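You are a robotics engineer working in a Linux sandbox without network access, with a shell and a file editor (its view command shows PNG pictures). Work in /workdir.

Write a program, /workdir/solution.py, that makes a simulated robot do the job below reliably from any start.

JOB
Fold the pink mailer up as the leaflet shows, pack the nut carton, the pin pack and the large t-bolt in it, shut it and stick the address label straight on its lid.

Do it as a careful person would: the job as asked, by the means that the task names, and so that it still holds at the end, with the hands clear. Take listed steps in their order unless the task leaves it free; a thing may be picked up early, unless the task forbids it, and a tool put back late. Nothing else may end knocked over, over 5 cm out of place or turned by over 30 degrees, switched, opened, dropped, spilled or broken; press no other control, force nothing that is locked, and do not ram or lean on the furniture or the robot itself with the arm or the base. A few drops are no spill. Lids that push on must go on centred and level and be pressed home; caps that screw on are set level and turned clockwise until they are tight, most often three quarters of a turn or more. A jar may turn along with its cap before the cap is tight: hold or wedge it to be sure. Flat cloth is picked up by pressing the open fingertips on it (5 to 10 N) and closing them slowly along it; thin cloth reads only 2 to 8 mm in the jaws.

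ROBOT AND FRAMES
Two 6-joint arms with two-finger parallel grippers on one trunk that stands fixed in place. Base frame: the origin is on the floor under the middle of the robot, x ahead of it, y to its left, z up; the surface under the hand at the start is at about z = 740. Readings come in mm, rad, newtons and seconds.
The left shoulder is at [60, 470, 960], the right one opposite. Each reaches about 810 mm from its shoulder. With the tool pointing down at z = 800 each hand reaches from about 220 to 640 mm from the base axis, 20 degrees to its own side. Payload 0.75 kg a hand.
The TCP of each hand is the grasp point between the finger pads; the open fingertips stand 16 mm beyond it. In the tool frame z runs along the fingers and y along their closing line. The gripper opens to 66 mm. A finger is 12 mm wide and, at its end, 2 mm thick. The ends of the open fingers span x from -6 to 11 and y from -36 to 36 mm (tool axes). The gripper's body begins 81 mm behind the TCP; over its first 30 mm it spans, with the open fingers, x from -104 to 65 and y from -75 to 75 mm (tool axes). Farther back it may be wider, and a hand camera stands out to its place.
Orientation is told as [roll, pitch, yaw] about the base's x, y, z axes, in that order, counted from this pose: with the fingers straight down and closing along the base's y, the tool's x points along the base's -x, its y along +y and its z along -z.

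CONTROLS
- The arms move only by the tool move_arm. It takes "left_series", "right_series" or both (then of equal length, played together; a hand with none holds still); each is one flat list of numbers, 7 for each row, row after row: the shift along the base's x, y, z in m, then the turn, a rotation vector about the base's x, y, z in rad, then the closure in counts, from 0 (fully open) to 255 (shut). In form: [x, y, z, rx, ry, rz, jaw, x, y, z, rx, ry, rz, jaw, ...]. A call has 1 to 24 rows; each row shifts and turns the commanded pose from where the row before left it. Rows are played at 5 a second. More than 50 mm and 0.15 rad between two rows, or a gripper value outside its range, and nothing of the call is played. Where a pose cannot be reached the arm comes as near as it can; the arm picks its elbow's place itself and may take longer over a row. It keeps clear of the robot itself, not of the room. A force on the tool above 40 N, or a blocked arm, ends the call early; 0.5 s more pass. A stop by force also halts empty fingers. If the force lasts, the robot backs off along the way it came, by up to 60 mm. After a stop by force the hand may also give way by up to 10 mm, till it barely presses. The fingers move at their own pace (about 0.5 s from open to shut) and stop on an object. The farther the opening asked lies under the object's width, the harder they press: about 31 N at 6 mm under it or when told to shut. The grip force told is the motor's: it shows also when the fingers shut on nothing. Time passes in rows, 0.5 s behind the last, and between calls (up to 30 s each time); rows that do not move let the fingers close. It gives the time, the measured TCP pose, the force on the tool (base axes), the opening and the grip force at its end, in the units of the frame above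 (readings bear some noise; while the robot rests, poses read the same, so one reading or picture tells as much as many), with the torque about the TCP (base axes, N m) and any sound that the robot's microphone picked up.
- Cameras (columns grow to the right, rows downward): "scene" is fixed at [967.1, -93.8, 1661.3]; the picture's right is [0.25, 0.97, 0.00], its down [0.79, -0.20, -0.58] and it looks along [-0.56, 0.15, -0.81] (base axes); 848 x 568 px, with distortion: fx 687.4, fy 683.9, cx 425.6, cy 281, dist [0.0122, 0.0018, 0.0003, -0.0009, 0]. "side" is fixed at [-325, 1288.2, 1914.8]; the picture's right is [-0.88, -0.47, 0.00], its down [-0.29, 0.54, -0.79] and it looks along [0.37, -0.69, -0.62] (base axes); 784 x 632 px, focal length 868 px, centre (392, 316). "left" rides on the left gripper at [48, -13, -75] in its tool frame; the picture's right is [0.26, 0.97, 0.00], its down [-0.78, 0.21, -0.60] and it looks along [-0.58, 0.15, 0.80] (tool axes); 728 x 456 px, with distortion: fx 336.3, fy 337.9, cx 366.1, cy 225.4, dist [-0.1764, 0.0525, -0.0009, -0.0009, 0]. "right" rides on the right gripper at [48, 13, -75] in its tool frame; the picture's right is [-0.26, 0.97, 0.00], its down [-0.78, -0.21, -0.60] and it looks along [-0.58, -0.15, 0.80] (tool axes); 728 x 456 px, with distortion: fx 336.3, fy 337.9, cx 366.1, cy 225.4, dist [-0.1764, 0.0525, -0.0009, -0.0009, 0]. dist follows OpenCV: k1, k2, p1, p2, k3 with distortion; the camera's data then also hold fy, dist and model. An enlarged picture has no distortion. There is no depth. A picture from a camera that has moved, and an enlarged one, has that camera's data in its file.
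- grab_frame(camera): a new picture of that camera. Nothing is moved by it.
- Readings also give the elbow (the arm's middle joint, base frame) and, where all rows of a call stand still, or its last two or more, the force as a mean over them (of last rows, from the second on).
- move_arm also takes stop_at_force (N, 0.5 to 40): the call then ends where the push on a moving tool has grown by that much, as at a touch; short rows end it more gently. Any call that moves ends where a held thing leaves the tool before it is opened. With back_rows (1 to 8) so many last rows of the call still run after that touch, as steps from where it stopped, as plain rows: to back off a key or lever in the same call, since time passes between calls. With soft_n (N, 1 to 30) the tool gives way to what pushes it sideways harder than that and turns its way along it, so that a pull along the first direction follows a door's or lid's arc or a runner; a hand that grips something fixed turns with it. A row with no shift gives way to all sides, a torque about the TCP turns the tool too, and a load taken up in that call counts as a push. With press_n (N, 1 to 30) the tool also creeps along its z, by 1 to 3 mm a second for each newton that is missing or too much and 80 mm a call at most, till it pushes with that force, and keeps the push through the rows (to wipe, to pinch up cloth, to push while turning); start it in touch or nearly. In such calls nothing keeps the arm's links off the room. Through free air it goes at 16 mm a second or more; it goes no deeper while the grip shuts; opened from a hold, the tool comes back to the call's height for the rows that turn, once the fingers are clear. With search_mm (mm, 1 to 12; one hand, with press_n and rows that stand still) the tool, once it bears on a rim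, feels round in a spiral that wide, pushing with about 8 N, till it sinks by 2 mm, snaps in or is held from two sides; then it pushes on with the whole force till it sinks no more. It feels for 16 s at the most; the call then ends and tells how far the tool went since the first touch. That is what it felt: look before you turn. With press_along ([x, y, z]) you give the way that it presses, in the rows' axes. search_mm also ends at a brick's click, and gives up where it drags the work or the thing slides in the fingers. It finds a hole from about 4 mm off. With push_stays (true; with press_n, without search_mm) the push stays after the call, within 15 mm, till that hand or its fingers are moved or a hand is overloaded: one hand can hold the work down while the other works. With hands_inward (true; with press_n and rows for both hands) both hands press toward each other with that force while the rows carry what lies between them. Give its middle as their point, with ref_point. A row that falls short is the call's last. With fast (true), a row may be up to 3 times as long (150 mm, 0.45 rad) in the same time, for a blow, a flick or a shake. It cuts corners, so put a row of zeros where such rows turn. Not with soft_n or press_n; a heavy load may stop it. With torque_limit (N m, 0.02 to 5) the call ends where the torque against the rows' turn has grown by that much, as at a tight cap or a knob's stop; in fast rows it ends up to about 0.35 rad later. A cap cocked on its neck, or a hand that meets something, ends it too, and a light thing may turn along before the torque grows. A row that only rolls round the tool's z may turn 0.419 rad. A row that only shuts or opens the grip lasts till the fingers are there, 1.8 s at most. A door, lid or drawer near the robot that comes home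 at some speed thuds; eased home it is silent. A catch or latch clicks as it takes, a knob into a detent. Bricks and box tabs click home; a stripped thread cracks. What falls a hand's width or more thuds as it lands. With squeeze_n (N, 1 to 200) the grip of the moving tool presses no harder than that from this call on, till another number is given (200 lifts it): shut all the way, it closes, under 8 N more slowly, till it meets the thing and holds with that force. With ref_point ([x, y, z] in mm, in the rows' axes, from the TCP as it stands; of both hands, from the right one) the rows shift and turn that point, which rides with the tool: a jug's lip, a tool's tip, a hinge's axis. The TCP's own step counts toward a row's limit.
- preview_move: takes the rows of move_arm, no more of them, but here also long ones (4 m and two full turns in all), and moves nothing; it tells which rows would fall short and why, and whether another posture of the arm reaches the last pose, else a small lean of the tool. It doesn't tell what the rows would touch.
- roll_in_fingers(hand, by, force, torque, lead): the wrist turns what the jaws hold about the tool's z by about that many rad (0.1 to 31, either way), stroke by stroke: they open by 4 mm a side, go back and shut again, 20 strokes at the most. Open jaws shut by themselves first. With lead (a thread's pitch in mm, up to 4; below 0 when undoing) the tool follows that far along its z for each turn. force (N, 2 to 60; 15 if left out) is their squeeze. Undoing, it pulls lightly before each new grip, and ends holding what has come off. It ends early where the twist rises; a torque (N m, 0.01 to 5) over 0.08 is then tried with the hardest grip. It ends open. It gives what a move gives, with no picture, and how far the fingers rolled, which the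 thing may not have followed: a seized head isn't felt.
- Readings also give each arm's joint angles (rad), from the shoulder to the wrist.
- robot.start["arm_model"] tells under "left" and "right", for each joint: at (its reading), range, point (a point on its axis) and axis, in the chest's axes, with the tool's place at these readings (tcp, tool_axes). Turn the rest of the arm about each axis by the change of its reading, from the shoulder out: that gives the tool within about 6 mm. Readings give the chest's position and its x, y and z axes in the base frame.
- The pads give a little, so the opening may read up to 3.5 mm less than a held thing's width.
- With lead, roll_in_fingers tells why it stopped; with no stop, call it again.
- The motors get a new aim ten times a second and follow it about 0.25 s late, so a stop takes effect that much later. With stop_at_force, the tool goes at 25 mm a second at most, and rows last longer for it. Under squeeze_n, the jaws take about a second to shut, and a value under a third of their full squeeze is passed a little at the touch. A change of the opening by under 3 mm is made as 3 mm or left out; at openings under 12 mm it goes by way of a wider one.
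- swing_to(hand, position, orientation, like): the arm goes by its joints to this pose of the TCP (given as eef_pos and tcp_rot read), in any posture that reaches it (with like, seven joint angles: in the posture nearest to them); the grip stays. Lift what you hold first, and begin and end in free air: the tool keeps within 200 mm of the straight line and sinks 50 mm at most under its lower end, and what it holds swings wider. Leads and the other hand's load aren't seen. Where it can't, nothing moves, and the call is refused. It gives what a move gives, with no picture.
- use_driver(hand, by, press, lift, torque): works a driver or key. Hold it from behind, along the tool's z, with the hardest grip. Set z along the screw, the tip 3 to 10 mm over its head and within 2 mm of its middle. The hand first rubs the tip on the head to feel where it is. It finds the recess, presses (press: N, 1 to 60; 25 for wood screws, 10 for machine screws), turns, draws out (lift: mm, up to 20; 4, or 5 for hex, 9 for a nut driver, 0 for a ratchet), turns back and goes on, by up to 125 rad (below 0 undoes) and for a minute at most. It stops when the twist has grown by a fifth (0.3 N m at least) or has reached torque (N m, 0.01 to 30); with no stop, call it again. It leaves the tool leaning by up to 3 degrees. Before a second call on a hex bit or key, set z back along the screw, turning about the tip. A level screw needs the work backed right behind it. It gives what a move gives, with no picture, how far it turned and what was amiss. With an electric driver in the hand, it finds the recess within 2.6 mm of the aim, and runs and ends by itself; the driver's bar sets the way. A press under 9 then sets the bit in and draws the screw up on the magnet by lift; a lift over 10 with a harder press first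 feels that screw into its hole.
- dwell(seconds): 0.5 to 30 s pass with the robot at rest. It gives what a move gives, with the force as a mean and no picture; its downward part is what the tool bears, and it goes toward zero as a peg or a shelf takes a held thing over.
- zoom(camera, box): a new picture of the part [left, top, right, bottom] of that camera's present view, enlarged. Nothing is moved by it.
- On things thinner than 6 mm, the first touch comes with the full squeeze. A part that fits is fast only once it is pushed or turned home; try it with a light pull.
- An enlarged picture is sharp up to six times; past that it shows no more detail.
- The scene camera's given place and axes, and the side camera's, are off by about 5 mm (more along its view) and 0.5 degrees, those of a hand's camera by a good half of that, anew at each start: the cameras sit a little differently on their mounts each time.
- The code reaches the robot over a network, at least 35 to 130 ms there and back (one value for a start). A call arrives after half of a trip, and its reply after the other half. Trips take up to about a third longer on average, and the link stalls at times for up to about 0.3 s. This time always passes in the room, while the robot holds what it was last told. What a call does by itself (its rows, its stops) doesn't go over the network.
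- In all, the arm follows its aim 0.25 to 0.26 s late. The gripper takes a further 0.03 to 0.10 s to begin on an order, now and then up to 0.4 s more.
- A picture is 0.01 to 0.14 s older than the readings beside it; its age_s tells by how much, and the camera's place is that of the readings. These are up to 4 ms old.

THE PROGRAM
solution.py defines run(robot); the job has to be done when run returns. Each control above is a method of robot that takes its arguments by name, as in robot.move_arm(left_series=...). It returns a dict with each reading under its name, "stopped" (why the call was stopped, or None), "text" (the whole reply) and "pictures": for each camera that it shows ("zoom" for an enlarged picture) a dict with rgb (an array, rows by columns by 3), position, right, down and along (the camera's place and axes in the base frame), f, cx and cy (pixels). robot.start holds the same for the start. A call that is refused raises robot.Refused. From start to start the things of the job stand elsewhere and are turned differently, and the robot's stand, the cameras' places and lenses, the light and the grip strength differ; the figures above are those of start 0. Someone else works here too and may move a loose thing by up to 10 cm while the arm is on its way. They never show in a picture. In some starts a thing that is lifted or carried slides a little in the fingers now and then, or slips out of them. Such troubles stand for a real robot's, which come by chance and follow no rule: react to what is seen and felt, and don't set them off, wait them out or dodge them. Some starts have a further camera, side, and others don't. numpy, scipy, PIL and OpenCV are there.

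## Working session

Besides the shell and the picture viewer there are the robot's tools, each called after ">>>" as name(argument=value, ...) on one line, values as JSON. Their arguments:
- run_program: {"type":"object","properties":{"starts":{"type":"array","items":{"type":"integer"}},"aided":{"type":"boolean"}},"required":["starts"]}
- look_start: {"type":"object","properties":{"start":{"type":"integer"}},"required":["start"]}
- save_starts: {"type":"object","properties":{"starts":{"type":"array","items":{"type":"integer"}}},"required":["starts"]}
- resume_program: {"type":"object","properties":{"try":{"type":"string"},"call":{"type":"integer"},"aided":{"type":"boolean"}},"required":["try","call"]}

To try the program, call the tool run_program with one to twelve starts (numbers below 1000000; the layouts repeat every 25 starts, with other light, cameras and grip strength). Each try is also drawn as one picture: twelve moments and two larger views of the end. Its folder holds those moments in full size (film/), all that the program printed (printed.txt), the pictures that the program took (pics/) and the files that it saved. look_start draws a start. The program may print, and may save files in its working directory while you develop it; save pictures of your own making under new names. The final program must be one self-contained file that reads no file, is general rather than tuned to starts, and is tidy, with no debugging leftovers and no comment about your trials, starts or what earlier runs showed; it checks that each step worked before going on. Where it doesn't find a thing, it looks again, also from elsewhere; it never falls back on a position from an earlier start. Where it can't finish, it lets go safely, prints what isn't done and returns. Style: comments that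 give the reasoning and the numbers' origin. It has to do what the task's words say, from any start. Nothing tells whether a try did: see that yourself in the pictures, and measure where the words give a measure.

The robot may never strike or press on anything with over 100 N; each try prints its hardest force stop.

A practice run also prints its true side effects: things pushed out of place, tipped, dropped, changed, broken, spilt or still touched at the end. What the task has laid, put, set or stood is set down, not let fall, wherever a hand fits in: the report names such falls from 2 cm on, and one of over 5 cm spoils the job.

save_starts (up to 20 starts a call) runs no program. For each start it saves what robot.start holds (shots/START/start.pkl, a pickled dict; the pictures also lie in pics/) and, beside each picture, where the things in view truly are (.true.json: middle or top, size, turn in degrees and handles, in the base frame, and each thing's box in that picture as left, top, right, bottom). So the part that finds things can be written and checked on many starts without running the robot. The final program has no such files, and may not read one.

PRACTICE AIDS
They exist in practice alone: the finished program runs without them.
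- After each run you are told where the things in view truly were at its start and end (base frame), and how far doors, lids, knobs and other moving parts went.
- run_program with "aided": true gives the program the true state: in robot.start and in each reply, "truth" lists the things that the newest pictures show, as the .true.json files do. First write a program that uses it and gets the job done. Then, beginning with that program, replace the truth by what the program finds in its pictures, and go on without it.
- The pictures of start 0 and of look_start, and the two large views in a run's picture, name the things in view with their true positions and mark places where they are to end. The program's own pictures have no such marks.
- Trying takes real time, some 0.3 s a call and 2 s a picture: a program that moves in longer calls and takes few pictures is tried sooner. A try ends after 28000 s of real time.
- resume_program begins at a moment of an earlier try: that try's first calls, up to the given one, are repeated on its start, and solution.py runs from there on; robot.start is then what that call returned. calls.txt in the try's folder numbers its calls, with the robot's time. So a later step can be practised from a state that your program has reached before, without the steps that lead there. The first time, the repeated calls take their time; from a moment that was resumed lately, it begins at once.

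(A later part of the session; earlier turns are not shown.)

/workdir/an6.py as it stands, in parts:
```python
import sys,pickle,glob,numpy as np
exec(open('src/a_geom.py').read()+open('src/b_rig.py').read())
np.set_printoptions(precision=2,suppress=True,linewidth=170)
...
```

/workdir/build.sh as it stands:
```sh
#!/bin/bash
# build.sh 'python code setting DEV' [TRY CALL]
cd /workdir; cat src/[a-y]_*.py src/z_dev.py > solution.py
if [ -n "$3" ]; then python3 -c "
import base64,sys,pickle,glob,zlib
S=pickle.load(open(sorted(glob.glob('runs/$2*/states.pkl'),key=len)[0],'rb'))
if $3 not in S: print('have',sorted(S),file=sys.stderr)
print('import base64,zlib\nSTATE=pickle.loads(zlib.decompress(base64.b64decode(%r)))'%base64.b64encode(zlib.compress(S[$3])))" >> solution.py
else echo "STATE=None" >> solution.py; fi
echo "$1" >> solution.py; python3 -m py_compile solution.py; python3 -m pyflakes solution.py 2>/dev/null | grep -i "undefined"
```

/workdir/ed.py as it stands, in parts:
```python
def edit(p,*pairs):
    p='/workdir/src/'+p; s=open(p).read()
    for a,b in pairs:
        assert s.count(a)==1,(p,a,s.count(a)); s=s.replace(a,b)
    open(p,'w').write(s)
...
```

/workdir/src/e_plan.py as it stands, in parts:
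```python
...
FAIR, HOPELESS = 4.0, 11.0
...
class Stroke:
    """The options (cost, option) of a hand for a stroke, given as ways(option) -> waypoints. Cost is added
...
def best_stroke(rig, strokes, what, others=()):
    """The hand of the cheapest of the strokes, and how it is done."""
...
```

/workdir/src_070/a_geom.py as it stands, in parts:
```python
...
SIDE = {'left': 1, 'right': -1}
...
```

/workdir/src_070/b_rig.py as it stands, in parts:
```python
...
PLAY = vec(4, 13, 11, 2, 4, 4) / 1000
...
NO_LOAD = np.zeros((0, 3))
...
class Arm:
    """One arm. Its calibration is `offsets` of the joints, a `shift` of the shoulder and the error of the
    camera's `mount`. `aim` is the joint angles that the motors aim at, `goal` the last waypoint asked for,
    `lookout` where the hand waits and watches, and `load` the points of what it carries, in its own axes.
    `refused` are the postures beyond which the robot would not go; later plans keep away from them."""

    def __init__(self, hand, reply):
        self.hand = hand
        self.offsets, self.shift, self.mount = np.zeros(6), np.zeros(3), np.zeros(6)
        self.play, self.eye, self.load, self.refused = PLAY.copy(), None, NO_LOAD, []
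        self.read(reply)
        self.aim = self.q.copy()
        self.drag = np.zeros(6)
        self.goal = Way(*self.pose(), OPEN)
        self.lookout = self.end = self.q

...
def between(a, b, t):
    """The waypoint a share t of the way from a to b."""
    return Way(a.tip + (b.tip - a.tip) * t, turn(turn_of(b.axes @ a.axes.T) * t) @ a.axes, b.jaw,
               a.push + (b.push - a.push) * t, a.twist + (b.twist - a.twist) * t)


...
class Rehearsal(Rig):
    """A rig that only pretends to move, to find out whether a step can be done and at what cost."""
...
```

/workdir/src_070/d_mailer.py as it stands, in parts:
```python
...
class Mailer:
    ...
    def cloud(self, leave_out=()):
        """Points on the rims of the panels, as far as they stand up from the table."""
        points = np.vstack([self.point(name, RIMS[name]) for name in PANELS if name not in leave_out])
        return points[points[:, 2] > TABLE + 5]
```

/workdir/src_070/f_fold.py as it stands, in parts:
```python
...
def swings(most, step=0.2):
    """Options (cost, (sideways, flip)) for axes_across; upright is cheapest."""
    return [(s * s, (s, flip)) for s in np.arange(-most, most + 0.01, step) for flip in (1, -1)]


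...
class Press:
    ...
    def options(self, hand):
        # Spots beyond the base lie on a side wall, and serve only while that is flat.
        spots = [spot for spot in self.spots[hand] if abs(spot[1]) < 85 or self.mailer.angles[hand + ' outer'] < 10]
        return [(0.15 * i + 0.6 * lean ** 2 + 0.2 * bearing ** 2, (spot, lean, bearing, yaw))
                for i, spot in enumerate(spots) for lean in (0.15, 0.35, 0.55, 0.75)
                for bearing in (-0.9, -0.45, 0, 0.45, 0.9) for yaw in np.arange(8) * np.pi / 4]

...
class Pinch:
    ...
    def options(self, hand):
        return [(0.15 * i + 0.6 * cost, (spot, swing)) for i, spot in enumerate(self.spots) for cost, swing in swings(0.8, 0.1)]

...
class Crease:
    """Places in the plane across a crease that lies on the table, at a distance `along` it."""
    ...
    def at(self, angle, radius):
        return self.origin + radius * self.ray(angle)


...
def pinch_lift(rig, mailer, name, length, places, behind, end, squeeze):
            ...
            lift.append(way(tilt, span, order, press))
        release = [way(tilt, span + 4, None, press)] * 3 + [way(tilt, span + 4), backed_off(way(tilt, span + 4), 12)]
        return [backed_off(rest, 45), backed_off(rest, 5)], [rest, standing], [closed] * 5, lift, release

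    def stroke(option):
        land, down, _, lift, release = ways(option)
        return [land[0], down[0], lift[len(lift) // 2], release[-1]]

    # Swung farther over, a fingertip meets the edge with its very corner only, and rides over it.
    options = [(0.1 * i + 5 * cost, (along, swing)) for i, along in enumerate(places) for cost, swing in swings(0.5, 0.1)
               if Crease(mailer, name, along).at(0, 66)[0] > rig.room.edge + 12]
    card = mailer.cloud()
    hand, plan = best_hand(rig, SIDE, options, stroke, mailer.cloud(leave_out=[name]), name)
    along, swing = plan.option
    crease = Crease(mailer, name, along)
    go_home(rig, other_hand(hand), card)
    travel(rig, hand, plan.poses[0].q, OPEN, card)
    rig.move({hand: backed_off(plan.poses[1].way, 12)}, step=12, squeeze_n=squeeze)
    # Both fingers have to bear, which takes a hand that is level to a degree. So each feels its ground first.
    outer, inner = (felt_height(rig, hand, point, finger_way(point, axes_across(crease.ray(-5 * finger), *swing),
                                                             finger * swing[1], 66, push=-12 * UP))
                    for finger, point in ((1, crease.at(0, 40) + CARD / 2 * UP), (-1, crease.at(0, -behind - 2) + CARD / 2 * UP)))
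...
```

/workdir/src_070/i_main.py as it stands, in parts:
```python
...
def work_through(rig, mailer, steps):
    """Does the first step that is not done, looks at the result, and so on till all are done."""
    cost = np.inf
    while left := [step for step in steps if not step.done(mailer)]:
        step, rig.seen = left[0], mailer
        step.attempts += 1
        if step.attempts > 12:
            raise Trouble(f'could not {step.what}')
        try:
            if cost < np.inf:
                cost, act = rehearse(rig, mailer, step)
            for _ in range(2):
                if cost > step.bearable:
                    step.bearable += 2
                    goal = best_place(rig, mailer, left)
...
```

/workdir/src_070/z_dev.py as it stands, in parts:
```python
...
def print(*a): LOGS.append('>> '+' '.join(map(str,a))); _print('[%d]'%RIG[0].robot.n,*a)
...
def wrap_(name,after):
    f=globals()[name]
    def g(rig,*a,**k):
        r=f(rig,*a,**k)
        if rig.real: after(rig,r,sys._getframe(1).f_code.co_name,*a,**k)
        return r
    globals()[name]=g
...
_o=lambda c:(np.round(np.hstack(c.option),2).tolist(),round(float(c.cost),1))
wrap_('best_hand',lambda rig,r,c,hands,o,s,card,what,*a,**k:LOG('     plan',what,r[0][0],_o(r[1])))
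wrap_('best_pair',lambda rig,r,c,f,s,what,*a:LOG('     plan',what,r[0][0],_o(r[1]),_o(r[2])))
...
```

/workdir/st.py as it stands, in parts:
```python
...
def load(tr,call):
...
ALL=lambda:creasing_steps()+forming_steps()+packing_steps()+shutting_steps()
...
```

```bash
cd /workdir; export PYTHONPATH=$PYTHONPATH:/workdir; cat > /tmp/e4.py <<'EOF'
from ed import *
edit('b_rig.py',
('''    `refused` are the postures beyond which the robot would not go; later plans keep away from them."""
''','''    `refused` are the postures beyond which the robot would not go, and `lifts` the panels that it has tried to
    lift, each with the option taken; later plans keep away from both."""
'''),
('''self.play, self.eye, self.load, self.refused = PLAY.copy(), None, NO_LOAD, []''','''self.play, self.eye, self.load, self.refused, self.lifts = PLAY.copy(), None, NO_LOAD, [], ()'''))
between('f_fold.py','    # Swung farther over, a fingertip','    along, swing = plan.option','''    def options(hand):
        # A way that has failed is apt to fail again, since the errors of an arm stay the same.
        failed = [np.hstack(option) for panel, option in rig[hand].lifts if panel == name]
        for i, along in enumerate(places):
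            # Swung farther over, a fingertip meets the edge with its very corner only, and rides over it.
            for cost, swing in swings(0.5, 0.1) if Crease(mailer, name, along).at(0, 66)[0] > rig.room.edge + 12 else ():
                again = sum(0.25 + 0.5 * np.allclose(each, (along, *swing), atol=0.15) for each in failed)
                yield 0.1 * i + 5 * cost + again, (along, swing)

    card, rest = mailer.cloud(), mailer.cloud(leave_out=[name])
    hand, plan = best_stroke(rig, [Stroke(rig, hand, options(hand), stroke, rest) for hand in SIDE], name)
    rig[hand].lifts += ((name, plan.option),)
''')
edit('i_main.py',('if step.attempts > 12:','if step.attempts > 16:'))
edit('z_dev.py',("wrap_('best_hand',lambda rig,r,c,hands,o,s,card,what,*a,**k:","wrap_('best_stroke',lambda rig,r,c,s,what,*a,**k:"))
EOF
python /tmp/e4.py; cat > /tmp/t99.py <<'EOF'
from st import *
for call,what in ((235,'lift the front'),(113,'lift the right inner'),(517,'lift the left back ear')):
    rig,M=load('070_start99',call); st=[s for s in ALL() if s.what==what][0]
    for k in range(9):
        r=Rehearsal(rig,M.frame,HOPELESS); st.acts[0](r,M)
        for h in SIDE:
            if len(r[h].lifts)>len(rig[h].lifts): print(h[0],np.round(np.hstack(r[h].lifts[-1][1]),1),'%.1f'%r.cost,end=' | ')
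            rig[h].lifts=r[h].lifts
    print()
EOF
python /tmp/t99.py; awk 'length>130{print FILENAME": "FNR}' src/[a-y]*.py; python seq.py 062_start49 12 13
```

```text
r [-40.    0.1   1. ] 0.1 | r [40.  -0.1  1. ] 0.4 | r [-40.    0.3   1. ] 1.0 | r [-65.    0.2   1. ] 1.3 | r [-40.    0.1   1. ] 1.6 | r [40.  -0.3  1. ] 1.9 | r [40.  -0.1  1. ] 2.2 | r [-40.    0.3   1. ] 2.7 | r [-65.    0.2   1. ] 3.0 | 
r [ 0.   0.4 -1. ] 0.8 | r [ 0.   0.4 -1. ] 1.6 | r [0.  0.5 1. ] 1.8 | r [ 0.   0.4 -1. ] 2.6 | r [0.  0.5 1. ] 2.8 | r [ 0.   0.4 -1. ] 3.6 | r [0.  0.5 1. ] 3.8 | r [ 0.   0.4 -1. ] 4.6 | r [0.  0.5 1. ] 4.8 | 
r [ 0.   0.3 -1. ] 2.2 | r [0.  0.3 1. ] 2.8 | r [ 0.   0.3 -1. ] 3.2 | r [0.  0.3 1. ] 3.8 | r [ 0.   0.3 -1. ] 4.2 | r [0.  0.5 1. ] 4.4 | l [0.  0.5 1. ] 4.5 | r [0.  0.3 1. ] 5.0 | l [0.  0.5 1. ] 5.2 | 
062_start49 (326 -201 -26)
    -> (310,-110,-28) lli 2.4 lri 0.5 lf 0.2 ff 1.2 llbe 1.5
    -> (280,-70,8) flbe 2.1 lrbe 0.0 frbe 2.3 lb 2.5
    -> (380,-100,28) rb 2.2 flfe 1.1 frfe 1.9 fb 2.7
    -> (370,-30,12) pnc 2.0 ppp 2.8 plt 0.0
    -> (380,-30,4) ff 0.4 flw 1.2 frw 3.0 ll 1.7 sl 1.7 slo 0.1 pld 0.0 61s
12 (290 -29 -13)
    -> (330,0,-16) lli 0.1 lri 0.1 lf 0.5 ff 2.4 llbe 1.4 flbe 3.0 lrbe 1.0 frbe 1.6 lb 1.9
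    -> (390,0,4) rb 0.4 flfe 1.7 frfe 2.6 fb 2.1 pnc 0.6 ppp 1.0 plt 0.3 ff 0.3 flw 1.2 frw 2.5 ll 1.7 sl 1.7 slo 0.1 pld 0.2 27s
13 (267 -201 -11)
    -> (320,-120,-28) lli 2.3 lri 0.4 lf 0.0 ff 1.6 llbe 1.3
    -> (300,-180,-16) flbe 3.7 lrbe 1.7
    -> (290,-120,-12) frbe 1.0 lb 2.4
    -> (370,-120,-4) rb 0.4 flfe 1.7 frfe 3.0
    -> (370,-120,-24) fb 2.6
    -> (390,-20,-4) pnc 0.8 ppp 2.3 plt 0.7 ff 0.3 flw 1.1 frw 2.5 ll 2.0 sl 2.0 slo 0.1 pld 0.0 99s
```

```bash
cd /workdir; rm -rf src_071; cp -r src src_071; ./build.sh "DEV.update(max=2200)"; free -m | head -2; df -h /workdir | tail -1
```

```text
               total        used        free      shared  buff/cache   available
Mem:            3984         379        3526          13         326        3604
/dev/vda        252G   11G   71G  13% /
```

>>> run_program(starts=[304,1005,20024,4051,90009,611,33316,777773,142])

```text
start 304: the program ran to its end; ended at 1636 s after 777 calls; force stops 0; side effects: none; picture: runs/071_start304/film.png
truly, at the start (base frame, mm): pink mailer middle [317.0, -29.0, 741.0], turned -112.0 degrees; nut carton middle [356.0, 415.0, 760.0], turned 89.0 degrees; pink mailer inside top [321.0, -31.0, 742.0], turned -112.0 degrees; pin pack middle [359.0, 345.0, 761.0], turned 89.0 degrees; large t-bolt middle [357.0, 485.0, 760.0], turned 89.0 degrees; address label middle [339.0, -353.0, 815.0], turned -98.0 degrees; pink mailer front wall middle [241.0, 2.0, 741.0], turned to 0.0 degrees (shut 90.0, open 0.0); pink mailer left front ear middle [282.0, 100.0, 741.0], turned to -0.0 degrees (shut 90.0, open 0.0); pink mailer left outer wall middle [360.0, 77.0, 741.0], turned to -0.0 degrees (shut 90.0, open 0.0); pink mailer back wall middle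 [393.0, -60.0, 741.0], turned to -0.0 degrees (shut 90.0, open 0.0); pink mailer right front ear middle [202.0, -98.0, 741.0], turned to -0.0 degrees (shut 90.0, open 0.0); pink mailer left wall top middle [372.0, 106.0, 741.0], turned to 0.0 degrees (shut 90.0, open 0.0); pink mailer right outer wall middle [274.0, -136.0, 741.0], turned to -0.0 degrees (shut 90.0, open 0.0); pink mailer left back ear middle [432.0, 39.0, 741.0], turned to 0.0 degrees (shut 90.0, open 0.0); pink mailer left inner wall middle [384.0, 135.0, 741.0], turned to 0.0 degrees (shut 90.0, open 0.0); pink mailer right wall top middle [262.0, -165.0, 741.0], turned to 0.0 degrees (shut 90.0, open 0.0)
truly, at the end (base frame, mm): pink mailer middle [339.0, -11.0, 741.0], turned -102.0 degrees; nut carton middle [350.0, -16.0, 750.0], turned -102.0 degrees; pink mailer inside top [343.0, -12.0, 742.0], turned -102.0 degrees; pin pack middle [346.0, -59.0, 751.0], turned -98.0 degrees; large t-bolt middle [351.0, 22.0, 750.0], turned -98.0 degrees; address label middle [338.0, -36.0, 798.0], turned -102.0 degrees; label feeder middle [381.0, -359.0, 777.0], turned -98.0 degrees; pink mailer right wall top middle [322.0, -93.0, 799.0], turned to 89.5 degrees (shut 90.0, open 0.0); pink mailer left wall top middle [356.0, 71.0, 799.0], turned to 88.7 degrees (shut 90.0, open 0.0); pink mailer left front ear middle [326.0, 77.0, 769.0], turned to 89.5 degrees (shut 90.0, open 0.0); pink mailer right outer wall middle [321.0, -95.0, 770.0], turned to 89.6 degrees (shut 90.0, open 0.0); pink mailer left outer wall middle [357.0, 73.0, 770.0], turned to 89.6 degrees (shut 90.0, open 0.0); pink mailer right inner wall middle [322.0, -91.0, 770.0], turned to 90.8 degrees (shut 90.0, open 0.0); pink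 mailer right back ear middle [351.0, -99.0, 768.0], turned to 89.5 degrees (shut 90.0, open 0.0); pink mailer left inner wall middle [356.0, 69.0, 771.0], turned to 91.6 degrees (shut 90.0, open 0.0); pink mailer left lid wing middle [354.0, 62.0, 775.0], turned to 98.5 degrees (shut 90.0, open 0.0)
truly, parts that move: pink mailer front wall turns from 90 (shut) to 0 (open) degrees: 0 at the start, 0 to 150.1 on the way, 89.4 at the end; pink mailer left front ear turns from 90 (shut) to 0 (open) degrees: -0 at the start, -27.7 to 172 on the way, 89.5 at the end; pink mailer left outer wall turns from 90 (shut) to 0 (open) degrees: -0 at the start, -0.1 to 90.5 on the way, 89.6 at the end; pink mailer back wall turns from 90 (shut) to 0 (open) degrees: -0 at the start, -0.1 to 91.3 on the way, 90.8 at the end; pink mailer right front ear turns from 90 (shut) to 0 (open) degrees: -0 at the start, -27.7 to 172 on the way, 89.5 at the end; pink mailer left wall top turns from 90 (shut) to 0 (open) degrees: 0 at the start, -4.2 to 103.1 on the way, 88.7 at the end; pink mailer right outer wall turns from 90 (shut) to 0 (open) degrees: -0 at the start, -0.1 to 90.4 on the way, 89.6 at the end; pink mailer left back ear turns from 90 (shut) to 0 (open) degrees: 0 at the start, -0.1 to 172 on the way, 89.5 at the end
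end: call 777 t 1636 cpu 80 retries [('lift the right back ear', 3), ('fold the left wing', 2)] last press the label down

start 1005: the program ran to its end; ended at 2401 s after 1117 calls; force stops 0; side effects: none; picture: runs/071_start1005/film.png
truly, at the start (base frame, mm): pink mailer middle [291.0, -154.0, 741.0], turned -88.0 degrees; nut carton middle [361.0, 239.0, 760.0], turned -180.0 degrees; pink mailer inside top [295.0, -154.0, 742.0], turned -88.0 degrees; pin pack middle [431.0, 243.0, 761.0], turned -180.0 degrees; large t-bolt middle [291.0, 238.0, 760.0], turned -180.0 degrees; address label middle [335.0, -541.0, 815.0], turned -82.0 degrees; pink mailer left inner wall middle [283.0, 23.0, 741.0], turned to 0.0 degrees (shut 90.0, open 0.0); pink mailer back wall middle [374.0, -150.0, 741.0], turned to -0.0 degrees (shut 90.0, open 0.0); pink mailer right back ear middle [377.0, -257.0, 741.0], turned to 0.0 degrees (shut 90.0, open 0.0); pink mailer left wall top middle [285.0, -8.0, 741.0], turned to 0.0 degrees (shut 90.0, open 0.0); pink mailer left back ear middle [367.0, -43.0, 741.0], turned to 0.0 degrees (shut 90.0, open 0.0); pink mailer lid middle [455.0, -147.0, 741.0], turned to 0.0 degrees (shut 90.0, open 0.0); pink mailer right lid wing middle [460.0, -246.0, 741.0], turned to 0.0 degrees (shut 90.0, open 0.0); pink mailer right outer wall middle [296.0, -269.0, 741.0], turned to -0.0 degrees (shut 90.0, open 0.0); pink mailer left outer wall middle [286.0, -39.0, 741.0], turned to -0.0 degrees (shut 90.0, open 0.0); pink mailer right wall top middle [297.0, -300.0, 741.0], turned to 0.0 degrees (shut 90.0, open 0.0)
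truly, at the end (base frame, mm): pink mailer middle [392.0, 1.0, 741.0], turned -97.0 degrees; nut carton middle [405.0, 8.0, 750.0], turned 81.0 degrees; pink mailer inside top [396.0, 1.0, 742.0], turned -97.0 degrees; pin pack middle [405.0, -27.0, 751.0], turned 79.0 degrees; large t-bolt middle [403.0, 55.0, 750.0], turned 75.0 degrees; address label middle [397.0, -26.0, 798.0], turned -97.0 degrees; sample board middle [363.0, 239.0, 749.0], turned -179.0 degrees; pink mailer right wall top middle [382.0, -82.0, 799.0], turned to 86.7 degrees (shut 90.0, open 0.0); pink mailer left wall top middle [403.0, 84.0, 799.0], turned to 90.4 degrees (shut 90.0, open 0.0); pink mailer left front ear middle [373.0, 88.0, 769.0], turned to 89.5 degrees (shut 90.0, open 0.0); pink mailer right outer wall middle [381.0, -84.0, 770.0], turned to 89.6 degrees (shut 90.0, open 0.0); pink mailer left outer wall middle [404.0, 86.0, 770.0], turned to 89.6 degrees (shut 90.0, open 0.0); pink mailer right inner wall middle [382.0, -80.0, 771.0], turned to 93.4 degrees (shut 90.0, open 0.0); pink mailer right lid wing middle [383.0, -73.0, 775.0], turned to 98.4 degrees (shut 90.0, open 0.0); pink mailer right back ear middle [411.0, -86.0, 768.0], turned to 89.5 degrees (shut 90.0, open 0.0); pink mailer left lid wing middle [402.0, 75.0, 775.0], turned to 98.1 degrees (shut 90.0, open 0.0)
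truly, parts that move: pink mailer left inner wall turns from 90 (shut) to 0 (open) degrees: 0 at the start, 0 to 108.3 on the way, 89.8 at the end; pink mailer back wall turns from 90 (shut) to 0 (open) degrees: -0 at the start, -0.5 to 91.3 on the way, 90.8 at the end; pink mailer right back ear turns from 90 (shut) to 0 (open) degrees: 0 at the start, -0.1 to 172 on the way, 89.5 at the end; pink mailer left wall top turns from 90 (shut) to 0 (open) degrees: 0 at the start, -4.2 to 103.1 on the way, 90.4 at the end; pink mailer left back ear turns from 90 (shut) to 0 (open) degrees: 0 at the start, -0.1 to 172 on the way, 89.5 at the end; pink mailer lid turns from 90 (shut) to 0 (open) degrees: 0 at the start, -4.9 to 91.5 on the way, 91.5 at the end; pink mailer right lid wing turns from 90 (shut) to 0 (open) degrees: 0 at the start, 0 to 172 on the way, 98.4 at the end; pink mailer right outer wall turns from 90 (shut) to 0 (open) degrees: -0 at the start, -0.5 to 90.4 on the way, 89.6 at the end
end: call 1117 t 2400 cpu 133 retries [('fold the left wing', 8), ('fold the right wing', 2)] last press the label down

start 20024: the program ran to its end; ended at 2236 s after 1099 calls; force stops 0; side effects: none; picture: runs/071_start20024/film.png
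truly, at the start (base frame, mm): pink mailer middle [325.0, -203.0, 741.0], turned -117.0 degrees; nut carton middle [419.0, 157.0, 760.0], turned 174.0 degrees; pink mailer inside top [328.0, -205.0, 742.0], turned -117.0 degrees; pin pack middle [489.0, 153.0, 761.0], turned 174.0 degrees; large t-bolt middle [350.0, 164.0, 760.0], turned 174.0 degrees; address label middle [399.0, -450.0, 815.0], turned -125.0 degrees; pink mailer back wall middle [399.0, -240.0, 741.0], turned to -0.0 degrees (shut 90.0, open 0.0); pink mailer right back ear middle [349.0, -335.0, 741.0], turned to 0.0 degrees (shut 90.0, open 0.0); sample board middle [419.0, 157.0, 749.0], turned 174.0 degrees; pink mailer lid middle [471.0, -276.0, 741.0], turned to -0.0 degrees (shut 90.0, open 0.0); pink mailer right lid wing middle [428.0, -365.0, 741.0], turned to 0.0 degrees (shut 90.0, open 0.0); label feeder middle [434.0, -475.0, 777.0], turned -125.0 degrees; pink mailer right outer wall middle [273.0, -306.0, 741.0], turned to -0.0 degrees (shut 90.0, open 0.0); pink mailer left inner wall middle [404.0, -44.0, 741.0], turned to 0.0 degrees (shut 90.0, open 0.0); pink mailer tuck flap middle [541.0, -311.0, 741.0], turned to -0.0 degrees (shut 90.0, open 0.0); pink mailer right wall top middle [259.0, -334.0, 741.0], turned to 0.0 degrees (shut 90.0, open 0.0)
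truly, at the end (base frame, mm): pink mailer middle [395.0, -4.0, 741.0], turned -100.0 degrees; nut carton middle [406.0, -8.0, 750.0], turned 80.0 degrees; pink mailer inside top [399.0, -4.0, 742.0], turned -100.0 degrees; pin pack middle [400.0, -50.0, 751.0], turned 79.0 degrees; large t-bolt middle [406.0, 32.0, 750.0], turned 79.0 degrees; address label middle [393.0, -29.0, 798.0], turned -99.0 degrees; pink mailer left wall top middle [410.0, 79.0, 799.0], turned to 83.6 degrees (shut 90.0, open 0.0); pink mailer right wall top middle [381.0, -86.0, 799.0], turned to 86.8 degrees (shut 90.0, open 0.0); sample board middle [419.0, 157.0, 749.0], turned 174.0 degrees; pink mailer left front ear middle [380.0, 84.0, 769.0], turned to 89.5 degrees (shut 90.0, open 0.0); pink mailer left outer wall middle [410.0, 81.0, 770.0], turned to 89.6 degrees (shut 90.0, open 0.0); pink mailer right outer wall middle [381.0, -88.0, 770.0], turned to 89.6 degrees (shut 90.0, open 0.0); pink mailer left inner wall middle [409.0, 77.0, 771.0], turned to 96.5 degrees (shut 90.0, open 0.0); pink mailer left lid wing middle [408.0, 70.0, 775.0], turned to 98.9 degrees (shut 90.0, open 0.0); pink mailer right inner wall middle [382.0, -84.0, 771.0], turned to 93.3 degrees (shut 90.0, open 0.0); pink mailer right lid wing middle [383.0, -76.0, 775.0], turned to 99.1 degrees (shut 90.0, open 0.0)
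truly, parts that move: pink mailer back wall turns from 90 (shut) to 0 (open) degrees: -0 at the start, -1.1 to 91.3 on the way, 90.8 at the end; pink mailer right back ear turns from 90 (shut) to 0 (open) degrees: 0 at the start, -0.1 to 172 on the way, 89.5 at the end; pink mailer lid turns from 90 (shut) to 0 (open) degrees: -0 at the start, -1.8 to 91.5 on the way, 91.5 at the end; pink mailer right lid wing turns from 90 (shut) to 0 (open) degrees: 0 at the start, 0 to 172 on the way, 99.1 at the end; pink mailer right outer wall turns from 90 (shut) to 0 (open) degrees: -0 at the start, -6.2 to 90.6 on the way, 89.6 at the end; pink mailer left inner wall turns from 90 (shut) to 0 (open) degrees: 0 at the start, 0 to 108.3 on the way, 96.5 at the end; pink mailer tuck flap turns from 90 (shut) to 0 (open) degrees: -0 at the start, -0 to 117.7 on the way, 88 at the end; pink mailer right wall top turns from 90 (shut) to 0 (open) degrees: 0 at the start, -3.7 to 87.9 on the way, 86.8 at the end
[940] fold the left wing: a move was stopped: a row fell short
end: call 1099 t 2235 cpu 159 retries [('lift the front', 10), ('lift the left back ear', 3), ('lift the right back ear', 2), ('fold the left wing', 3)] last press the label down

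start 4051: the program ran to its end; ended at 1478 s after 711 calls; force stops 0; side effects: none; picture: runs/071_start4051/film.png
truly, at the start (base frame, mm): pink mailer middle [387.0, -165.0, 741.0], turned -108.0 degrees; nut carton middle [470.0, 222.0, 760.0], turned -10.0 degrees; pink mailer inside top [391.0, -166.0, 742.0], turned -108.0 degrees; pin pack middle [400.0, 230.0, 761.0], turned -10.0 degrees; large t-bolt middle [538.0, 210.0, 760.0], turned -10.0 degrees; address label middle [389.0, -475.0, 815.0], turned -61.0 degrees; pink mailer right back ear middle [431.0, -291.0, 741.0], turned to 0.0 degrees (shut 90.0, open 0.0); pink mailer left front ear middle [343.0, -38.0, 741.0], turned to -0.0 degrees (shut 90.0, open 0.0); pink mailer right outer wall middle [352.0, -274.0, 741.0], turned to -0.0 degrees (shut 90.0, open 0.0); pink mailer left inner wall middle [441.0, 4.0, 741.0], turned to 0.0 degrees (shut 90.0, open 0.0); pink mailer right wall top middle [342.0, -304.0, 741.0], turned to 0.0 degrees (shut 90.0, open 0.0); pink mailer left wall top middle [432.0, -26.0, 741.0], turned to 0.0 degrees (shut 90.0, open 0.0); pink mailer back wall middle [465.0, -190.0, 741.0], turned to -0.0 degrees (shut 90.0, open 0.0); pink mailer right inner wall middle [333.0, -333.0, 741.0], turned to 0.0 degrees (shut 90.0, open 0.0); pink mailer right lid wing middle [514.0, -310.0, 741.0], turned to 0.0 degrees (shut 90.0, open 0.0); pink mailer left outer wall middle [422.0, -55.0, 741.0], turned to -0.0 degrees (shut 90.0, open 0.0)
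truly, at the end (base frame, mm): pink mailer middle [391.0, -14.0, 741.0], turned -100.0 degrees; nut carton middle [398.0, -28.0, 750.0], turned 83.0 degrees; pink mailer inside top [395.0, -14.0, 742.0], turned -100.0 degrees; pin pack middle [397.0, -60.0, 751.0], turned -100.0 degrees; large t-bolt middle [403.0, 26.0, 750.0], turned -102.0 degrees; address label middle [389.0, -34.0, 798.0], turned -98.0 degrees; pink mailer right wall top middle [377.0, -96.0, 799.0], turned to 90.4 degrees (shut 90.0, open 0.0); pink mailer left wall top middle [405.0, 69.0, 799.0], turned to 89.2 degrees (shut 90.0, open 0.0); pink mailer left front ear middle [375.0, 74.0, 769.0], turned to 89.5 degrees (shut 90.0, open 0.0); pink mailer right outer wall middle [376.0, -98.0, 770.0], turned to 89.6 degrees (shut 90.0, open 0.0); pink mailer right inner wall middle [377.0, -94.0, 770.0], turned to 89.8 degrees (shut 90.0, open 0.0); pink mailer right lid wing middle [378.0, -87.0, 775.0], turned to 98.8 degrees (shut 90.0, open 0.0); sample board middle [467.0, 222.0, 749.0], turned -10.0 degrees; pink mailer left outer wall middle [405.0, 71.0, 770.0], turned to 89.6 degrees (shut 90.0, open 0.0); pink mailer right front ear middle [347.0, -91.0, 769.0], turned to 89.5 degrees (shut 90.0, open 0.0); pink mailer right back ear middle [406.0, -101.0, 768.0], turned to 89.5 degrees (shut 90.0, open 0.0)
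truly, parts that move: pink mailer right back ear turns from 90 (shut) to 0 (open) degrees: 0 at the start, -0.1 to 172 on the way, 89.5 at the end; pink mailer left front ear turns from 90 (shut) to 0 (open) degrees: -0 at the start, -25 to 172 on the way, 89.5 at the end; pink mailer right outer wall turns from 90 (shut) to 0 (open) degrees: -0 at the start, -0.1 to 90.4 on the way, 89.6 at the end; pink mailer left inner wall turns from 90 (shut) to 0 (open) degrees: 0 at the start, 0 to 103.2 on the way, 91 at the end; pink mailer right wall top turns from 90 (shut) to 0 (open) degrees: 0 at the start, 0 to 101.1 on the way, 90.4 at the end; pink mailer left wall top turns from 90 (shut) to 0 (open) degrees: 0 at the start, 0 to 103.2 on the way, 89.2 at the end; pink mailer back wall turns from 90 (shut) to 0 (open) degrees: -0 at the start, -0.1 to 91.3 on the way, 90.8 at the end; pink mailer right inner wall turns from 90 (shut) to 0 (open) degrees: 0 at the start, 0 to 107.1 on the way, 89.8 at the end
end: call 711 t 1478 cpu 80 retries [] last press the label down

start 90009: the program ran to its end; ended at 1624 s after 771 calls; force stops 0; side effects: none; picture: runs/071_start90009/film.png
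truly, at the start (base frame, mm): pink mailer middle [304.0, -67.0, 741.0], turned -67.0 degrees; nut carton middle [425.0, 367.0, 760.0], turned -54.0 degrees; pink mailer inside top [307.0, -65.0, 742.0], turned -67.0 degrees; pin pack middle [381.0, 421.0, 761.0], turned -54.0 degrees; large t-bolt middle [467.0, 311.0, 760.0], turned -54.0 degrees; address label middle [359.0, -374.0, 815.0], turned -63.0 degrees; pink mailer front wall middle [228.0, -99.0, 741.0], turned to 0.0 degrees (shut 90.0, open 0.0); pink mailer left outer wall middle [258.0, 39.0, 741.0], turned to -0.0 degrees (shut 90.0, open 0.0); pink mailer back wall middle [379.0, -34.0, 741.0], turned to -0.0 degrees (shut 90.0, open 0.0); pink mailer left front ear middle [187.0, 0.0, 741.0], turned to -0.0 degrees (shut 90.0, open 0.0); pink mailer left back ear middle [336.0, 63.0, 741.0], turned to 0.0 degrees (shut 90.0, open 0.0); pink mailer left wall top middle [246.0, 68.0, 741.0], turned to 0.0 degrees (shut 90.0, open 0.0); pink mailer right outer wall middle [349.0, -172.0, 741.0], turned to -0.0 degrees (shut 90.0, open 0.0); pink mailer left inner wall middle [234.0, 96.0, 741.0], turned to 0.0 degrees (shut 90.0, open 0.0); pink mailer right front ear middle [271.0, -197.0, 741.0], turned to -0.0 degrees (shut 90.0, open 0.0); pink mailer right back ear middle [420.0, -133.0, 741.0], turned to 0.0 degrees (shut 90.0, open 0.0)
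truly, at the end (base frame, mm): pink mailer middle [387.0, -2.0, 741.0], turned -96.0 degrees; nut carton middle [396.0, -1.0, 750.0], turned -97.0 degrees; pin pack middle [396.0, -45.0, 751.0], turned 84.0 degrees; large t-bolt middle [396.0, 41.0, 750.0], turned -96.0 degrees; address label middle [387.0, -25.0, 798.0], turned -94.0 degrees; label feeder middle [397.0, -354.0, 777.0], turned -63.0 degrees; pink mailer right wall top middle [377.0, -85.0, 799.0], turned to 89.1 degrees (shut 90.0, open 0.0); pink mailer left wall top middle [396.0, 81.0, 799.0], turned to 89.5 degrees (shut 90.0, open 0.0); pink mailer left front ear middle [366.0, 84.0, 769.0], turned to 89.5 degrees (shut 90.0, open 0.0); pink mailer right outer wall middle [377.0, -88.0, 770.0], turned to 89.6 degrees (shut 90.0, open 0.0); pink mailer left outer wall middle [397.0, 83.0, 770.0], turned to 89.6 degrees (shut 90.0, open 0.0); pink mailer right lid wing middle [378.0, -76.0, 775.0], turned to 98.2 degrees (shut 90.0, open 0.0); pink mailer left inner wall middle [396.0, 79.0, 770.0], turned to 90.8 degrees (shut 90.0, open 0.0); pink mailer left lid wing middle [395.0, 72.0, 775.0], turned to 98.0 degrees (shut 90.0, open 0.0); pink mailer right back ear middle [407.0, -89.0, 768.0], turned to 89.5 degrees (shut 90.0, open 0.0); pink mailer left back ear middle [426.0, 78.0, 768.0], turned to 89.5 degrees (shut 90.0, open 0.0)
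truly, parts that move: pink mailer front wall turns from 90 (shut) to 0 (open) degrees: 0 at the start, 0 to 151 on the way, 89.4 at the end; pink mailer left outer wall turns from 90 (shut) to 0 (open) degrees: -0 at the start, -0.1 to 90.4 on the way, 89.6 at the end; pink mailer back wall turns from 90 (shut) to 0 (open) degrees: -0 at the start, -0 to 91.3 on the way, 90.8 at the end; pink mailer left front ear turns from 90 (shut) to 0 (open) degrees: -0 at the start, -30.8 to 172 on the way, 89.5 at the end; pink mailer left back ear turns from 90 (shut) to 0 (open) degrees: 0 at the start, -0.1 to 172 on the way, 89.5 at the end; pink mailer left wall top turns from 90 (shut) to 0 (open) degrees: 0 at the start, -4.4 to 103.4 on the way, 89.5 at the end; pink mailer right outer wall turns from 90 (shut) to 0 (open) degrees: -0 at the start, -0.1 to 90.5 on the way, 89.6 at the end; pink mailer left inner wall turns from 90 (shut) to 0 (open) degrees: 0 at the start, 0 to 105.4 on the way, 90.8 at the end
end: call 771 t 1624 cpu 80 retries [('lift the front', 2)] last press the label down

start 611: the program ran to its end; ended at 1470 s after 729 calls; force stops 0; side effects: none; picture: runs/071_start611/film.png
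truly, at the start (base frame, mm): pink mailer middle [344.0, -124.0, 741.0], turned -106.0 degrees; nut carton middle [425.0, 282.0, 760.0], turned 5.0 degrees; pink mailer inside top [348.0, -125.0, 742.0], turned -106.0 degrees; pin pack middle [355.0, 272.0, 761.0], turned 5.0 degrees; large t-bolt middle [495.0, 288.0, 760.0], turned 5.0 degrees; address label middle [344.0, -365.0, 815.0], turned -117.0 degrees; pink mailer front wall middle [266.0, -101.0, 741.0], turned to 0.0 degrees (shut 90.0, open 0.0); pink mailer back wall middle [424.0, -147.0, 741.0], turned to -0.0 degrees (shut 90.0, open 0.0); pink mailer right outer wall middle [312.0, -234.0, 741.0], turned to -0.0 degrees (shut 90.0, open 0.0); pink mailer right front ear middle [237.0, -204.0, 741.0], turned to -0.0 degrees (shut 90.0, open 0.0); pink mailer left outer wall middle [376.0, -13.0, 741.0], turned to -0.0 degrees (shut 90.0, open 0.0); pink mailer right back ear middle [392.0, -249.0, 741.0], turned to 0.0 degrees (shut 90.0, open 0.0); pink mailer right wall top middle [304.0, -264.0, 741.0], turned to 0.0 degrees (shut 90.0, open 0.0); pink mailer left front ear middle [297.0, 2.0, 741.0], turned to -0.0 degrees (shut 90.0, open 0.0); pink mailer left back ear middle [452.0, -44.0, 741.0], turned to 0.0 degrees (shut 90.0, open 0.0); sample board middle [425.0, 282.0, 749.0], turned 5.0 degrees
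truly, at the end (base frame, mm): pink mailer middle [393.0, -7.0, 741.0], turned -100.0 degrees; nut carton middle [401.0, -8.0, 750.0], turned -99.0 degrees; pink mailer inside top [397.0, -7.0, 742.0], turned -100.0 degrees; pin pack middle [402.0, -52.0, 751.0], turned -104.0 degrees; large t-bolt middle [406.0, 32.0, 750.0], turned -99.0 degrees; address label middle [394.0, -27.0, 798.0], turned -99.0 degrees; pink mailer left wall top middle [408.0, 76.0, 799.0], turned to 87.2 degrees (shut 90.0, open 0.0); pink mailer right wall top middle [379.0, -89.0, 799.0], turned to 89.5 degrees (shut 90.0, open 0.0); label feeder middle [382.0, -385.0, 777.0], turned -117.0 degrees; sample board middle [425.0, 282.0, 749.0], turned 5.0 degrees; pink mailer left front ear middle [378.0, 81.0, 769.0], turned to 89.5 degrees (shut 90.0, open 0.0); pink mailer left outer wall middle [408.0, 78.0, 770.0], turned to 89.6 degrees (shut 90.0, open 0.0); pink mailer right outer wall middle [379.0, -91.0, 770.0], turned to 89.6 degrees (shut 90.0, open 0.0); pink mailer left inner wall middle [407.0, 74.0, 771.0], turned to 93.1 degrees (shut 90.0, open 0.0); pink mailer left lid wing middle [406.0, 66.0, 775.0], turned to 99.2 degrees (shut 90.0, open 0.0); pink mailer right inner wall middle [379.0, -87.0, 770.0], turned to 90.7 degrees (shut 90.0, open 0.0)
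truly, parts that move: pink mailer front wall turns from 90 (shut) to 0 (open) degrees: 0 at the start, 0 to 150.9 on the way, 89.4 at the end; pink mailer back wall turns from 90 (shut) to 0 (open) degrees: -0 at the start, -0 to 91.3 on the way, 90.8 at the end; pink mailer right outer wall turns from 90 (shut) to 0 (open) degrees: -0 at the start, -0.1 to 90.5 on the way, 89.6 at the end; pink mailer right front ear turns from 90 (shut) to 0 (open) degrees: -0 at the start, -30.1 to 172 on the way, 89.5 at the end; pink mailer left outer wall turns from 90 (shut) to 0 (open) degrees: -0 at the start, -0.1 to 90.5 on the way, 89.6 at the end; pink mailer right back ear turns from 90 (shut) to 0 (open) degrees: 0 at the start, -0.1 to 172 on the way, 89.5 at the end; pink mailer right wall top turns from 90 (shut) to 0 (open) degrees: 0 at the start, 0 to 103.3 on the way, 89.5 at the end; pink mailer left front ear turns from 90 (shut) to 0 (open) degrees: -0 at the start, -30.1 to 172 on the way, 89.5 at the end
end: call 729 t 1470 cpu 75 retries [('lift the left back ear', 2)] last press the label down

start 33316: the program ran to its end; ended at 1508 s after 703 calls; force stops 0; side effects: none; picture: runs/071_start33316/film.png
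truly, at the start (base frame, mm): pink mailer middle [337.0, -76.0, 741.0], turned -118.0 degrees; nut carton middle [310.0, 369.0, 760.0], turned 151.0 degrees; pink mailer inside top [340.0, -78.0, 742.0], turned -118.0 degrees; pin pack middle [374.0, 339.0, 761.0], turned 151.0 degrees; large t-bolt middle [249.0, 402.0, 760.0], turned 151.0 degrees; address label middle [394.0, -382.0, 815.0], turned -70.0 degrees; sample board middle [310.0, 369.0, 749.0], turned 151.0 degrees; pink mailer front wall middle [264.0, -38.0, 741.0], turned to 0.0 degrees (shut 90.0, open 0.0); pink mailer right front ear middle [216.0, -133.0, 741.0], turned to -0.0 degrees (shut 90.0, open 0.0); pink mailer right outer wall middle [283.0, -178.0, 741.0], turned to -0.0 degrees (shut 90.0, open 0.0); pink mailer right wall top middle [269.0, -205.0, 741.0], turned to 0.0 degrees (shut 90.0, open 0.0); pink mailer back wall middle [410.0, -114.0, 741.0], turned to -0.0 degrees (shut 90.0, open 0.0); pink mailer left front ear middle [315.0, 56.0, 741.0], turned to -0.0 degrees (shut 90.0, open 0.0); pink mailer left outer wall middle [391.0, 26.0, 741.0], turned to -0.0 degrees (shut 90.0, open 0.0); pink mailer right back ear middle [359.0, -208.0, 741.0], turned to 0.0 degrees (shut 90.0, open 0.0); pink mailer right inner wall middle [254.0, -233.0, 741.0], turned to 0.0 degrees (shut 90.0, open 0.0)
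truly, at the end (base frame, mm): pink mailer middle [390.0, 2.0, 741.0], turned -101.0 degrees; nut carton middle [399.0, 0.0, 750.0], turned -102.0 degrees; pin pack middle [392.0, -42.0, 751.0], turned -101.0 degrees; large t-bolt middle [404.0, 42.0, 750.0], turned -100.0 degrees; address label middle [392.0, -23.0, 798.0], turned -100.0 degrees; pink mailer left wall top middle [405.0, 84.0, 799.0], turned to 90.0 degrees (shut 90.0, open 0.0); pink mailer right wall top middle [375.0, -80.0, 799.0], turned to 89.2 degrees (shut 90.0, open 0.0); label feeder middle [435.0, -368.0, 777.0], turned -70.0 degrees; pink mailer left front ear middle [376.0, 90.0, 769.0], turned to 89.5 degrees (shut 90.0, open 0.0); pink mailer left outer wall middle [406.0, 86.0, 770.0], turned to 89.6 degrees (shut 90.0, open 0.0); pink mailer left lid wing middle [404.0, 76.0, 775.0], turned to 94.9 degrees (shut 90.0, open 0.0); pink mailer right outer wall middle [374.0, -83.0, 770.0], turned to 89.6 degrees (shut 90.0, open 0.0); pink mailer left inner wall middle [405.0, 82.0, 770.0], turned to 90.3 degrees (shut 90.0, open 0.0); pink mailer right inner wall middle [375.0, -78.0, 770.0], turned to 91.0 degrees (shut 90.0, open 0.0); pink mailer right lid wing middle [376.0, -71.0, 775.0], turned to 98.1 degrees (shut 90.0, open 0.0); pink mailer right front ear middle [345.0, -75.0, 769.0], turned to 89.5 degrees (shut 90.0, open 0.0)
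truly, parts that move: pink mailer front wall turns from 90 (shut) to 0 (open) degrees: 0 at the start, 0 to 149 on the way, 89.4 at the end; pink mailer right front ear turns from 90 (shut) to 0 (open) degrees: -0 at the start, -27.2 to 172 on the way, 89.5 at the end; pink mailer right outer wall turns from 90 (shut) to 0 (open) degrees: -0 at the start, -0.1 to 90.4 on the way, 89.6 at the end; pink mailer right wall top turns from 90 (shut) to 0 (open) degrees: 0 at the start, -0.1 to 103.3 on the way, 89.2 at the end; pink mailer back wall turns from 90 (shut) to 0 (open) degrees: -0 at the start, -0.1 to 91.3 on the way, 90.8 at the end; pink mailer left front ear turns from 90 (shut) to 0 (open) degrees: -0 at the start, -27.2 to 172 on the way, 89.5 at the end; pink mailer left outer wall turns from 90 (shut) to 0 (open) degrees: -0 at the start, -0.1 to 90.4 on the way, 89.6 at the end; pink mailer right back ear turns from 90 (shut) to 0 (open) degrees: 0 at the start, -0.1 to 172 on the way, 89.5 at the end
end: call 703 t 1507 cpu 75 retries [('lift the right back ear', 2)] last press the label down

start 777773: the program ran to its end; ended at 1548 s after 731 calls; force stops 0; side effects: none; picture: runs/071_start777773/film.png
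truly, at the start (base frame, mm): pink mailer middle [338.0, 102.0, 741.0], turned -71.0 degrees; nut carton middle [362.0, 415.0, 760.0], turned 111.0 degrees; pink mailer inside top [342.0, 103.0, 742.0], turned -71.0 degrees; pin pack middle [390.0, 351.0, 761.0], turned 111.0 degrees; large t-bolt middle [336.0, 480.0, 760.0], turned 111.0 degrees; address label middle [320.0, -327.0, 815.0], turned -80.0 degrees; pink mailer right front ear middle [297.0, -26.0, 741.0], turned to -0.0 degrees (shut 90.0, open 0.0); pink mailer front wall middle [261.0, 75.0, 741.0], turned to 0.0 degrees (shut 90.0, open 0.0); pink mailer right outer wall middle [376.0, -6.0, 741.0], turned to -0.0 degrees (shut 90.0, open 0.0); pink mailer right wall top middle [387.0, -36.0, 741.0], turned to 0.0 degrees (shut 90.0, open 0.0); pink mailer right inner wall middle [397.0, -65.0, 741.0], turned to 0.0 degrees (shut 90.0, open 0.0); pink mailer right back ear middle [450.0, 28.0, 741.0], turned to 0.0 degrees (shut 90.0, open 0.0); pink mailer left front ear middle [227.0, 176.0, 741.0], turned to -0.0 degrees (shut 90.0, open 0.0); pink mailer back wall middle [416.0, 129.0, 741.0], turned to -0.0 degrees (shut 90.0, open 0.0); sample board middle [362.0, 415.0, 749.0], turned 111.0 degrees; pink mailer left outer wall middle [300.0, 211.0, 741.0], turned to -0.0 degrees (shut 90.0, open 0.0)
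truly, at the end (base frame, mm): pink mailer middle [380.0, 22.0, 741.0], turned -98.0 degrees; nut carton middle [393.0, 20.0, 750.0], turned -97.0 degrees; pink mailer inside top [384.0, 22.0, 742.0], turned -98.0 degrees; pin pack middle [388.0, -21.0, 751.0], turned -96.0 degrees; large t-bolt middle [386.0, 63.0, 750.0], turned -97.0 degrees; address label middle [320.0, -327.0, 815.0], turned -80.0 degrees; label feeder middle [362.0, -320.0, 777.0], turned -80.0 degrees; pink mailer right wall top middle [369.0, -61.0, 799.0], turned to 88.8 degrees (shut 90.0, open 0.0); pink mailer left wall top middle [391.0, 105.0, 799.0], turned to 89.4 degrees (shut 90.0, open 0.0); pink mailer right outer wall middle [369.0, -63.0, 770.0], turned to 89.6 degrees (shut 90.0, open 0.0); pink mailer left front ear middle [361.0, 109.0, 769.0], turned to 89.5 degrees (shut 90.0, open 0.0); pink mailer right inner wall middle [369.0, -58.0, 771.0], turned to 91.4 degrees (shut 90.0, open 0.0); pink mailer right lid wing middle [370.0, -51.0, 775.0], turned to 99.1 degrees (shut 90.0, open 0.0); pink mailer right back ear middle [398.0, -64.0, 768.0], turned to 89.5 degrees (shut 90.0, open 0.0); pink mailer left outer wall middle [391.0, 108.0, 770.0], turned to 89.6 degrees (shut 90.0, open 0.0); pink mailer right front ear middle [339.0, -57.0, 769.0], turned to 89.5 degrees (shut 90.0, open 0.0)
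truly, parts that move: pink mailer right front ear turns from 90 (shut) to 0 (open) degrees: -0 at the start, -24.7 to 172 on the way, 89.5 at the end; pink mailer front wall turns from 90 (shut) to 0 (open) degrees: 0 at the start, 0 to 148.1 on the way, 89.4 at the end; pink mailer right outer wall turns from 90 (shut) to 0 (open) degrees: -0 at the start, -0.1 to 90.4 on the way, 89.6 at the end; pink mailer right wall top turns from 90 (shut) to 0 (open) degrees: 0 at the start, -1.9 to 103.5 on the way, 88.8 at the end; pink mailer right inner wall turns from 90 (shut) to 0 (open) degrees: 0 at the start, 0 to 102.9 on the way, 91.4 at the end; pink mailer right back ear turns from 90 (shut) to 0 (open) degrees: 0 at the start, -0.1 to 172 on the way, 89.5 at the end; pink mailer left front ear turns from 90 (shut) to 0 (open) degrees: -0 at the start, -24.7 to 172 on the way, 89.5 at the end; pink mailer back wall turns from 90 (shut) to 0 (open) degrees: -0 at the start, -0 to 91.3 on the way, 90.8 at the end
end: call 731 t 1547 cpu 103 retries [('lift the left inner', 2), ('lift the left back ear', 2), ('lift the right back ear', 2)] last press the label down

start 142: the program ran to its end; ended at 1962 s after 987 calls; force stops 1, the hardest at 40 N; side effects: none; picture: runs/071_start142/film.png
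truly, at the start (base frame, mm): pink mailer middle [354.0, -163.0, 741.0], turned -90.0 degrees; nut carton middle [392.0, 186.0, 760.0], turned -155.0 degrees; pink mailer inside top [358.0, -163.0, 742.0], turned -90.0 degrees; pin pack middle [454.0, 219.0, 761.0], turned -155.0 degrees; large t-bolt middle [329.0, 156.0, 760.0], turned -155.0 degrees; address label middle [427.0, -358.0, 815.0], turned -119.0 degrees; label feeder middle [464.0, -379.0, 777.0], turned -119.0 degrees; pink mailer right back ear middle [434.0, -270.0, 741.0], turned to 0.0 degrees (shut 90.0, open 0.0); sample board middle [392.0, 186.0, 749.0], turned -155.0 degrees; pink mailer right lid wing middle [518.0, -263.0, 741.0], turned to 0.0 degrees (shut 90.0, open 0.0); pink mailer right outer wall middle [353.0, -278.0, 741.0], turned to -0.0 degrees (shut 90.0, open 0.0); pink mailer right wall top middle [353.0, -309.0, 741.0], turned to 0.0 degrees (shut 90.0, open 0.0); pink mailer back wall middle [436.0, -163.0, 741.0], turned to -0.0 degrees (shut 90.0, open 0.0); pink mailer right inner wall middle [352.0, -340.0, 741.0], turned to 0.0 degrees (shut 90.0, open 0.0); pink mailer lid middle [518.0, -164.0, 741.0], turned to -0.0 degrees (shut 90.0, open 0.0); pink mailer left inner wall middle [355.0, 14.0, 741.0], turned to 0.0 degrees (shut 90.0, open 0.0)
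truly, at the end (base frame, mm): pink mailer middle [391.0, -21.0, 741.0], turned -103.0 degrees; nut carton middle [402.0, -21.0, 750.0], turned 76.0 degrees; pink mailer inside top [394.0, -22.0, 742.0], turned -103.0 degrees; pin pack middle [395.0, -64.0, 751.0], turned 75.0 degrees; large t-bolt middle [407.0, 20.0, 750.0], turned 76.0 degrees; address label middle [389.0, -46.0, 798.0], turned -104.0 degrees; sample board middle [392.0, 186.0, 749.0], turned -155.0 degrees; pink mailer right wall top middle [372.0, -102.0, 799.0], turned to 88.2 degrees (shut 90.0, open 0.0); pink mailer left wall top middle [409.0, 61.0, 799.0], turned to 89.5 degrees (shut 90.0, open 0.0); pink mailer right outer wall middle [371.0, -105.0, 770.0], turned to 89.6 degrees (shut 90.0, open 0.0); pink mailer left front ear middle [380.0, 67.0, 769.0], turned to 89.5 degrees (shut 90.0, open 0.0); pink mailer right back ear middle [401.0, -109.0, 768.0], turned to 89.5 degrees (shut 90.0, open 0.0); pink mailer right inner wall middle [372.0, -100.0, 771.0], turned to 92.0 degrees (shut 90.0, open 0.0); label feeder middle [464.0, -379.0, 777.0], turned -119.0 degrees; pink mailer right lid wing middle [374.0, -93.0, 775.0], turned to 99.6 degrees (shut 90.0, open 0.0); pink mailer right front ear middle [342.0, -96.0, 769.0], turned to 89.5 degrees (shut 90.0, open 0.0)
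truly, parts that move: pink mailer right back ear turns from 90 (shut) to 0 (open) degrees: 0 at the start, -0.1 to 172 on the way, 89.5 at the end; pink mailer right lid wing turns from 90 (shut) to 0 (open) degrees: 0 at the start, 0 to 172 on the way, 99.6 at the end; pink mailer right outer wall turns from 90 (shut) to 0 (open) degrees: -0 at the start, -0.1 to 90.1 on the way, 89.6 at the end; pink mailer right wall top turns from 90 (shut) to 0 (open) degrees: 0 at the start, 0 to 100.6 on the way, 88.2 at the end; pink mailer back wall turns from 90 (shut) to 0 (open) degrees: -0 at the start, -1.2 to 91.3 on the way, 90.8 at the end; pink mailer right inner wall turns from 90 (shut) to 0 (open) degrees: 0 at the start, -0.1 to 103 on the way, 92 at the end; pink mailer lid turns from 90 (shut) to 0 (open) degrees: -0 at the start, -2.4 to 91.5 on the way, 91.5 at the end; pink mailer left inner wall turns from 90 (shut) to 0 (open) degrees: 0 at the start, -0.2 to 103.5 on the way, 90.8 at the end
[238] lift the front: a move was stopped: stopped in row 2 (right hand): the force on the tool passed its limit at 40 N (the readings are from after the stop); the commanded pose is now the measured one
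end: call 987 t 1962 cpu 158 retries [('lift the front', 5), ('lift the left back ear', 2), ('fold the left back ear', 2), ('lift the right back ear', 3)] last press the label down
```

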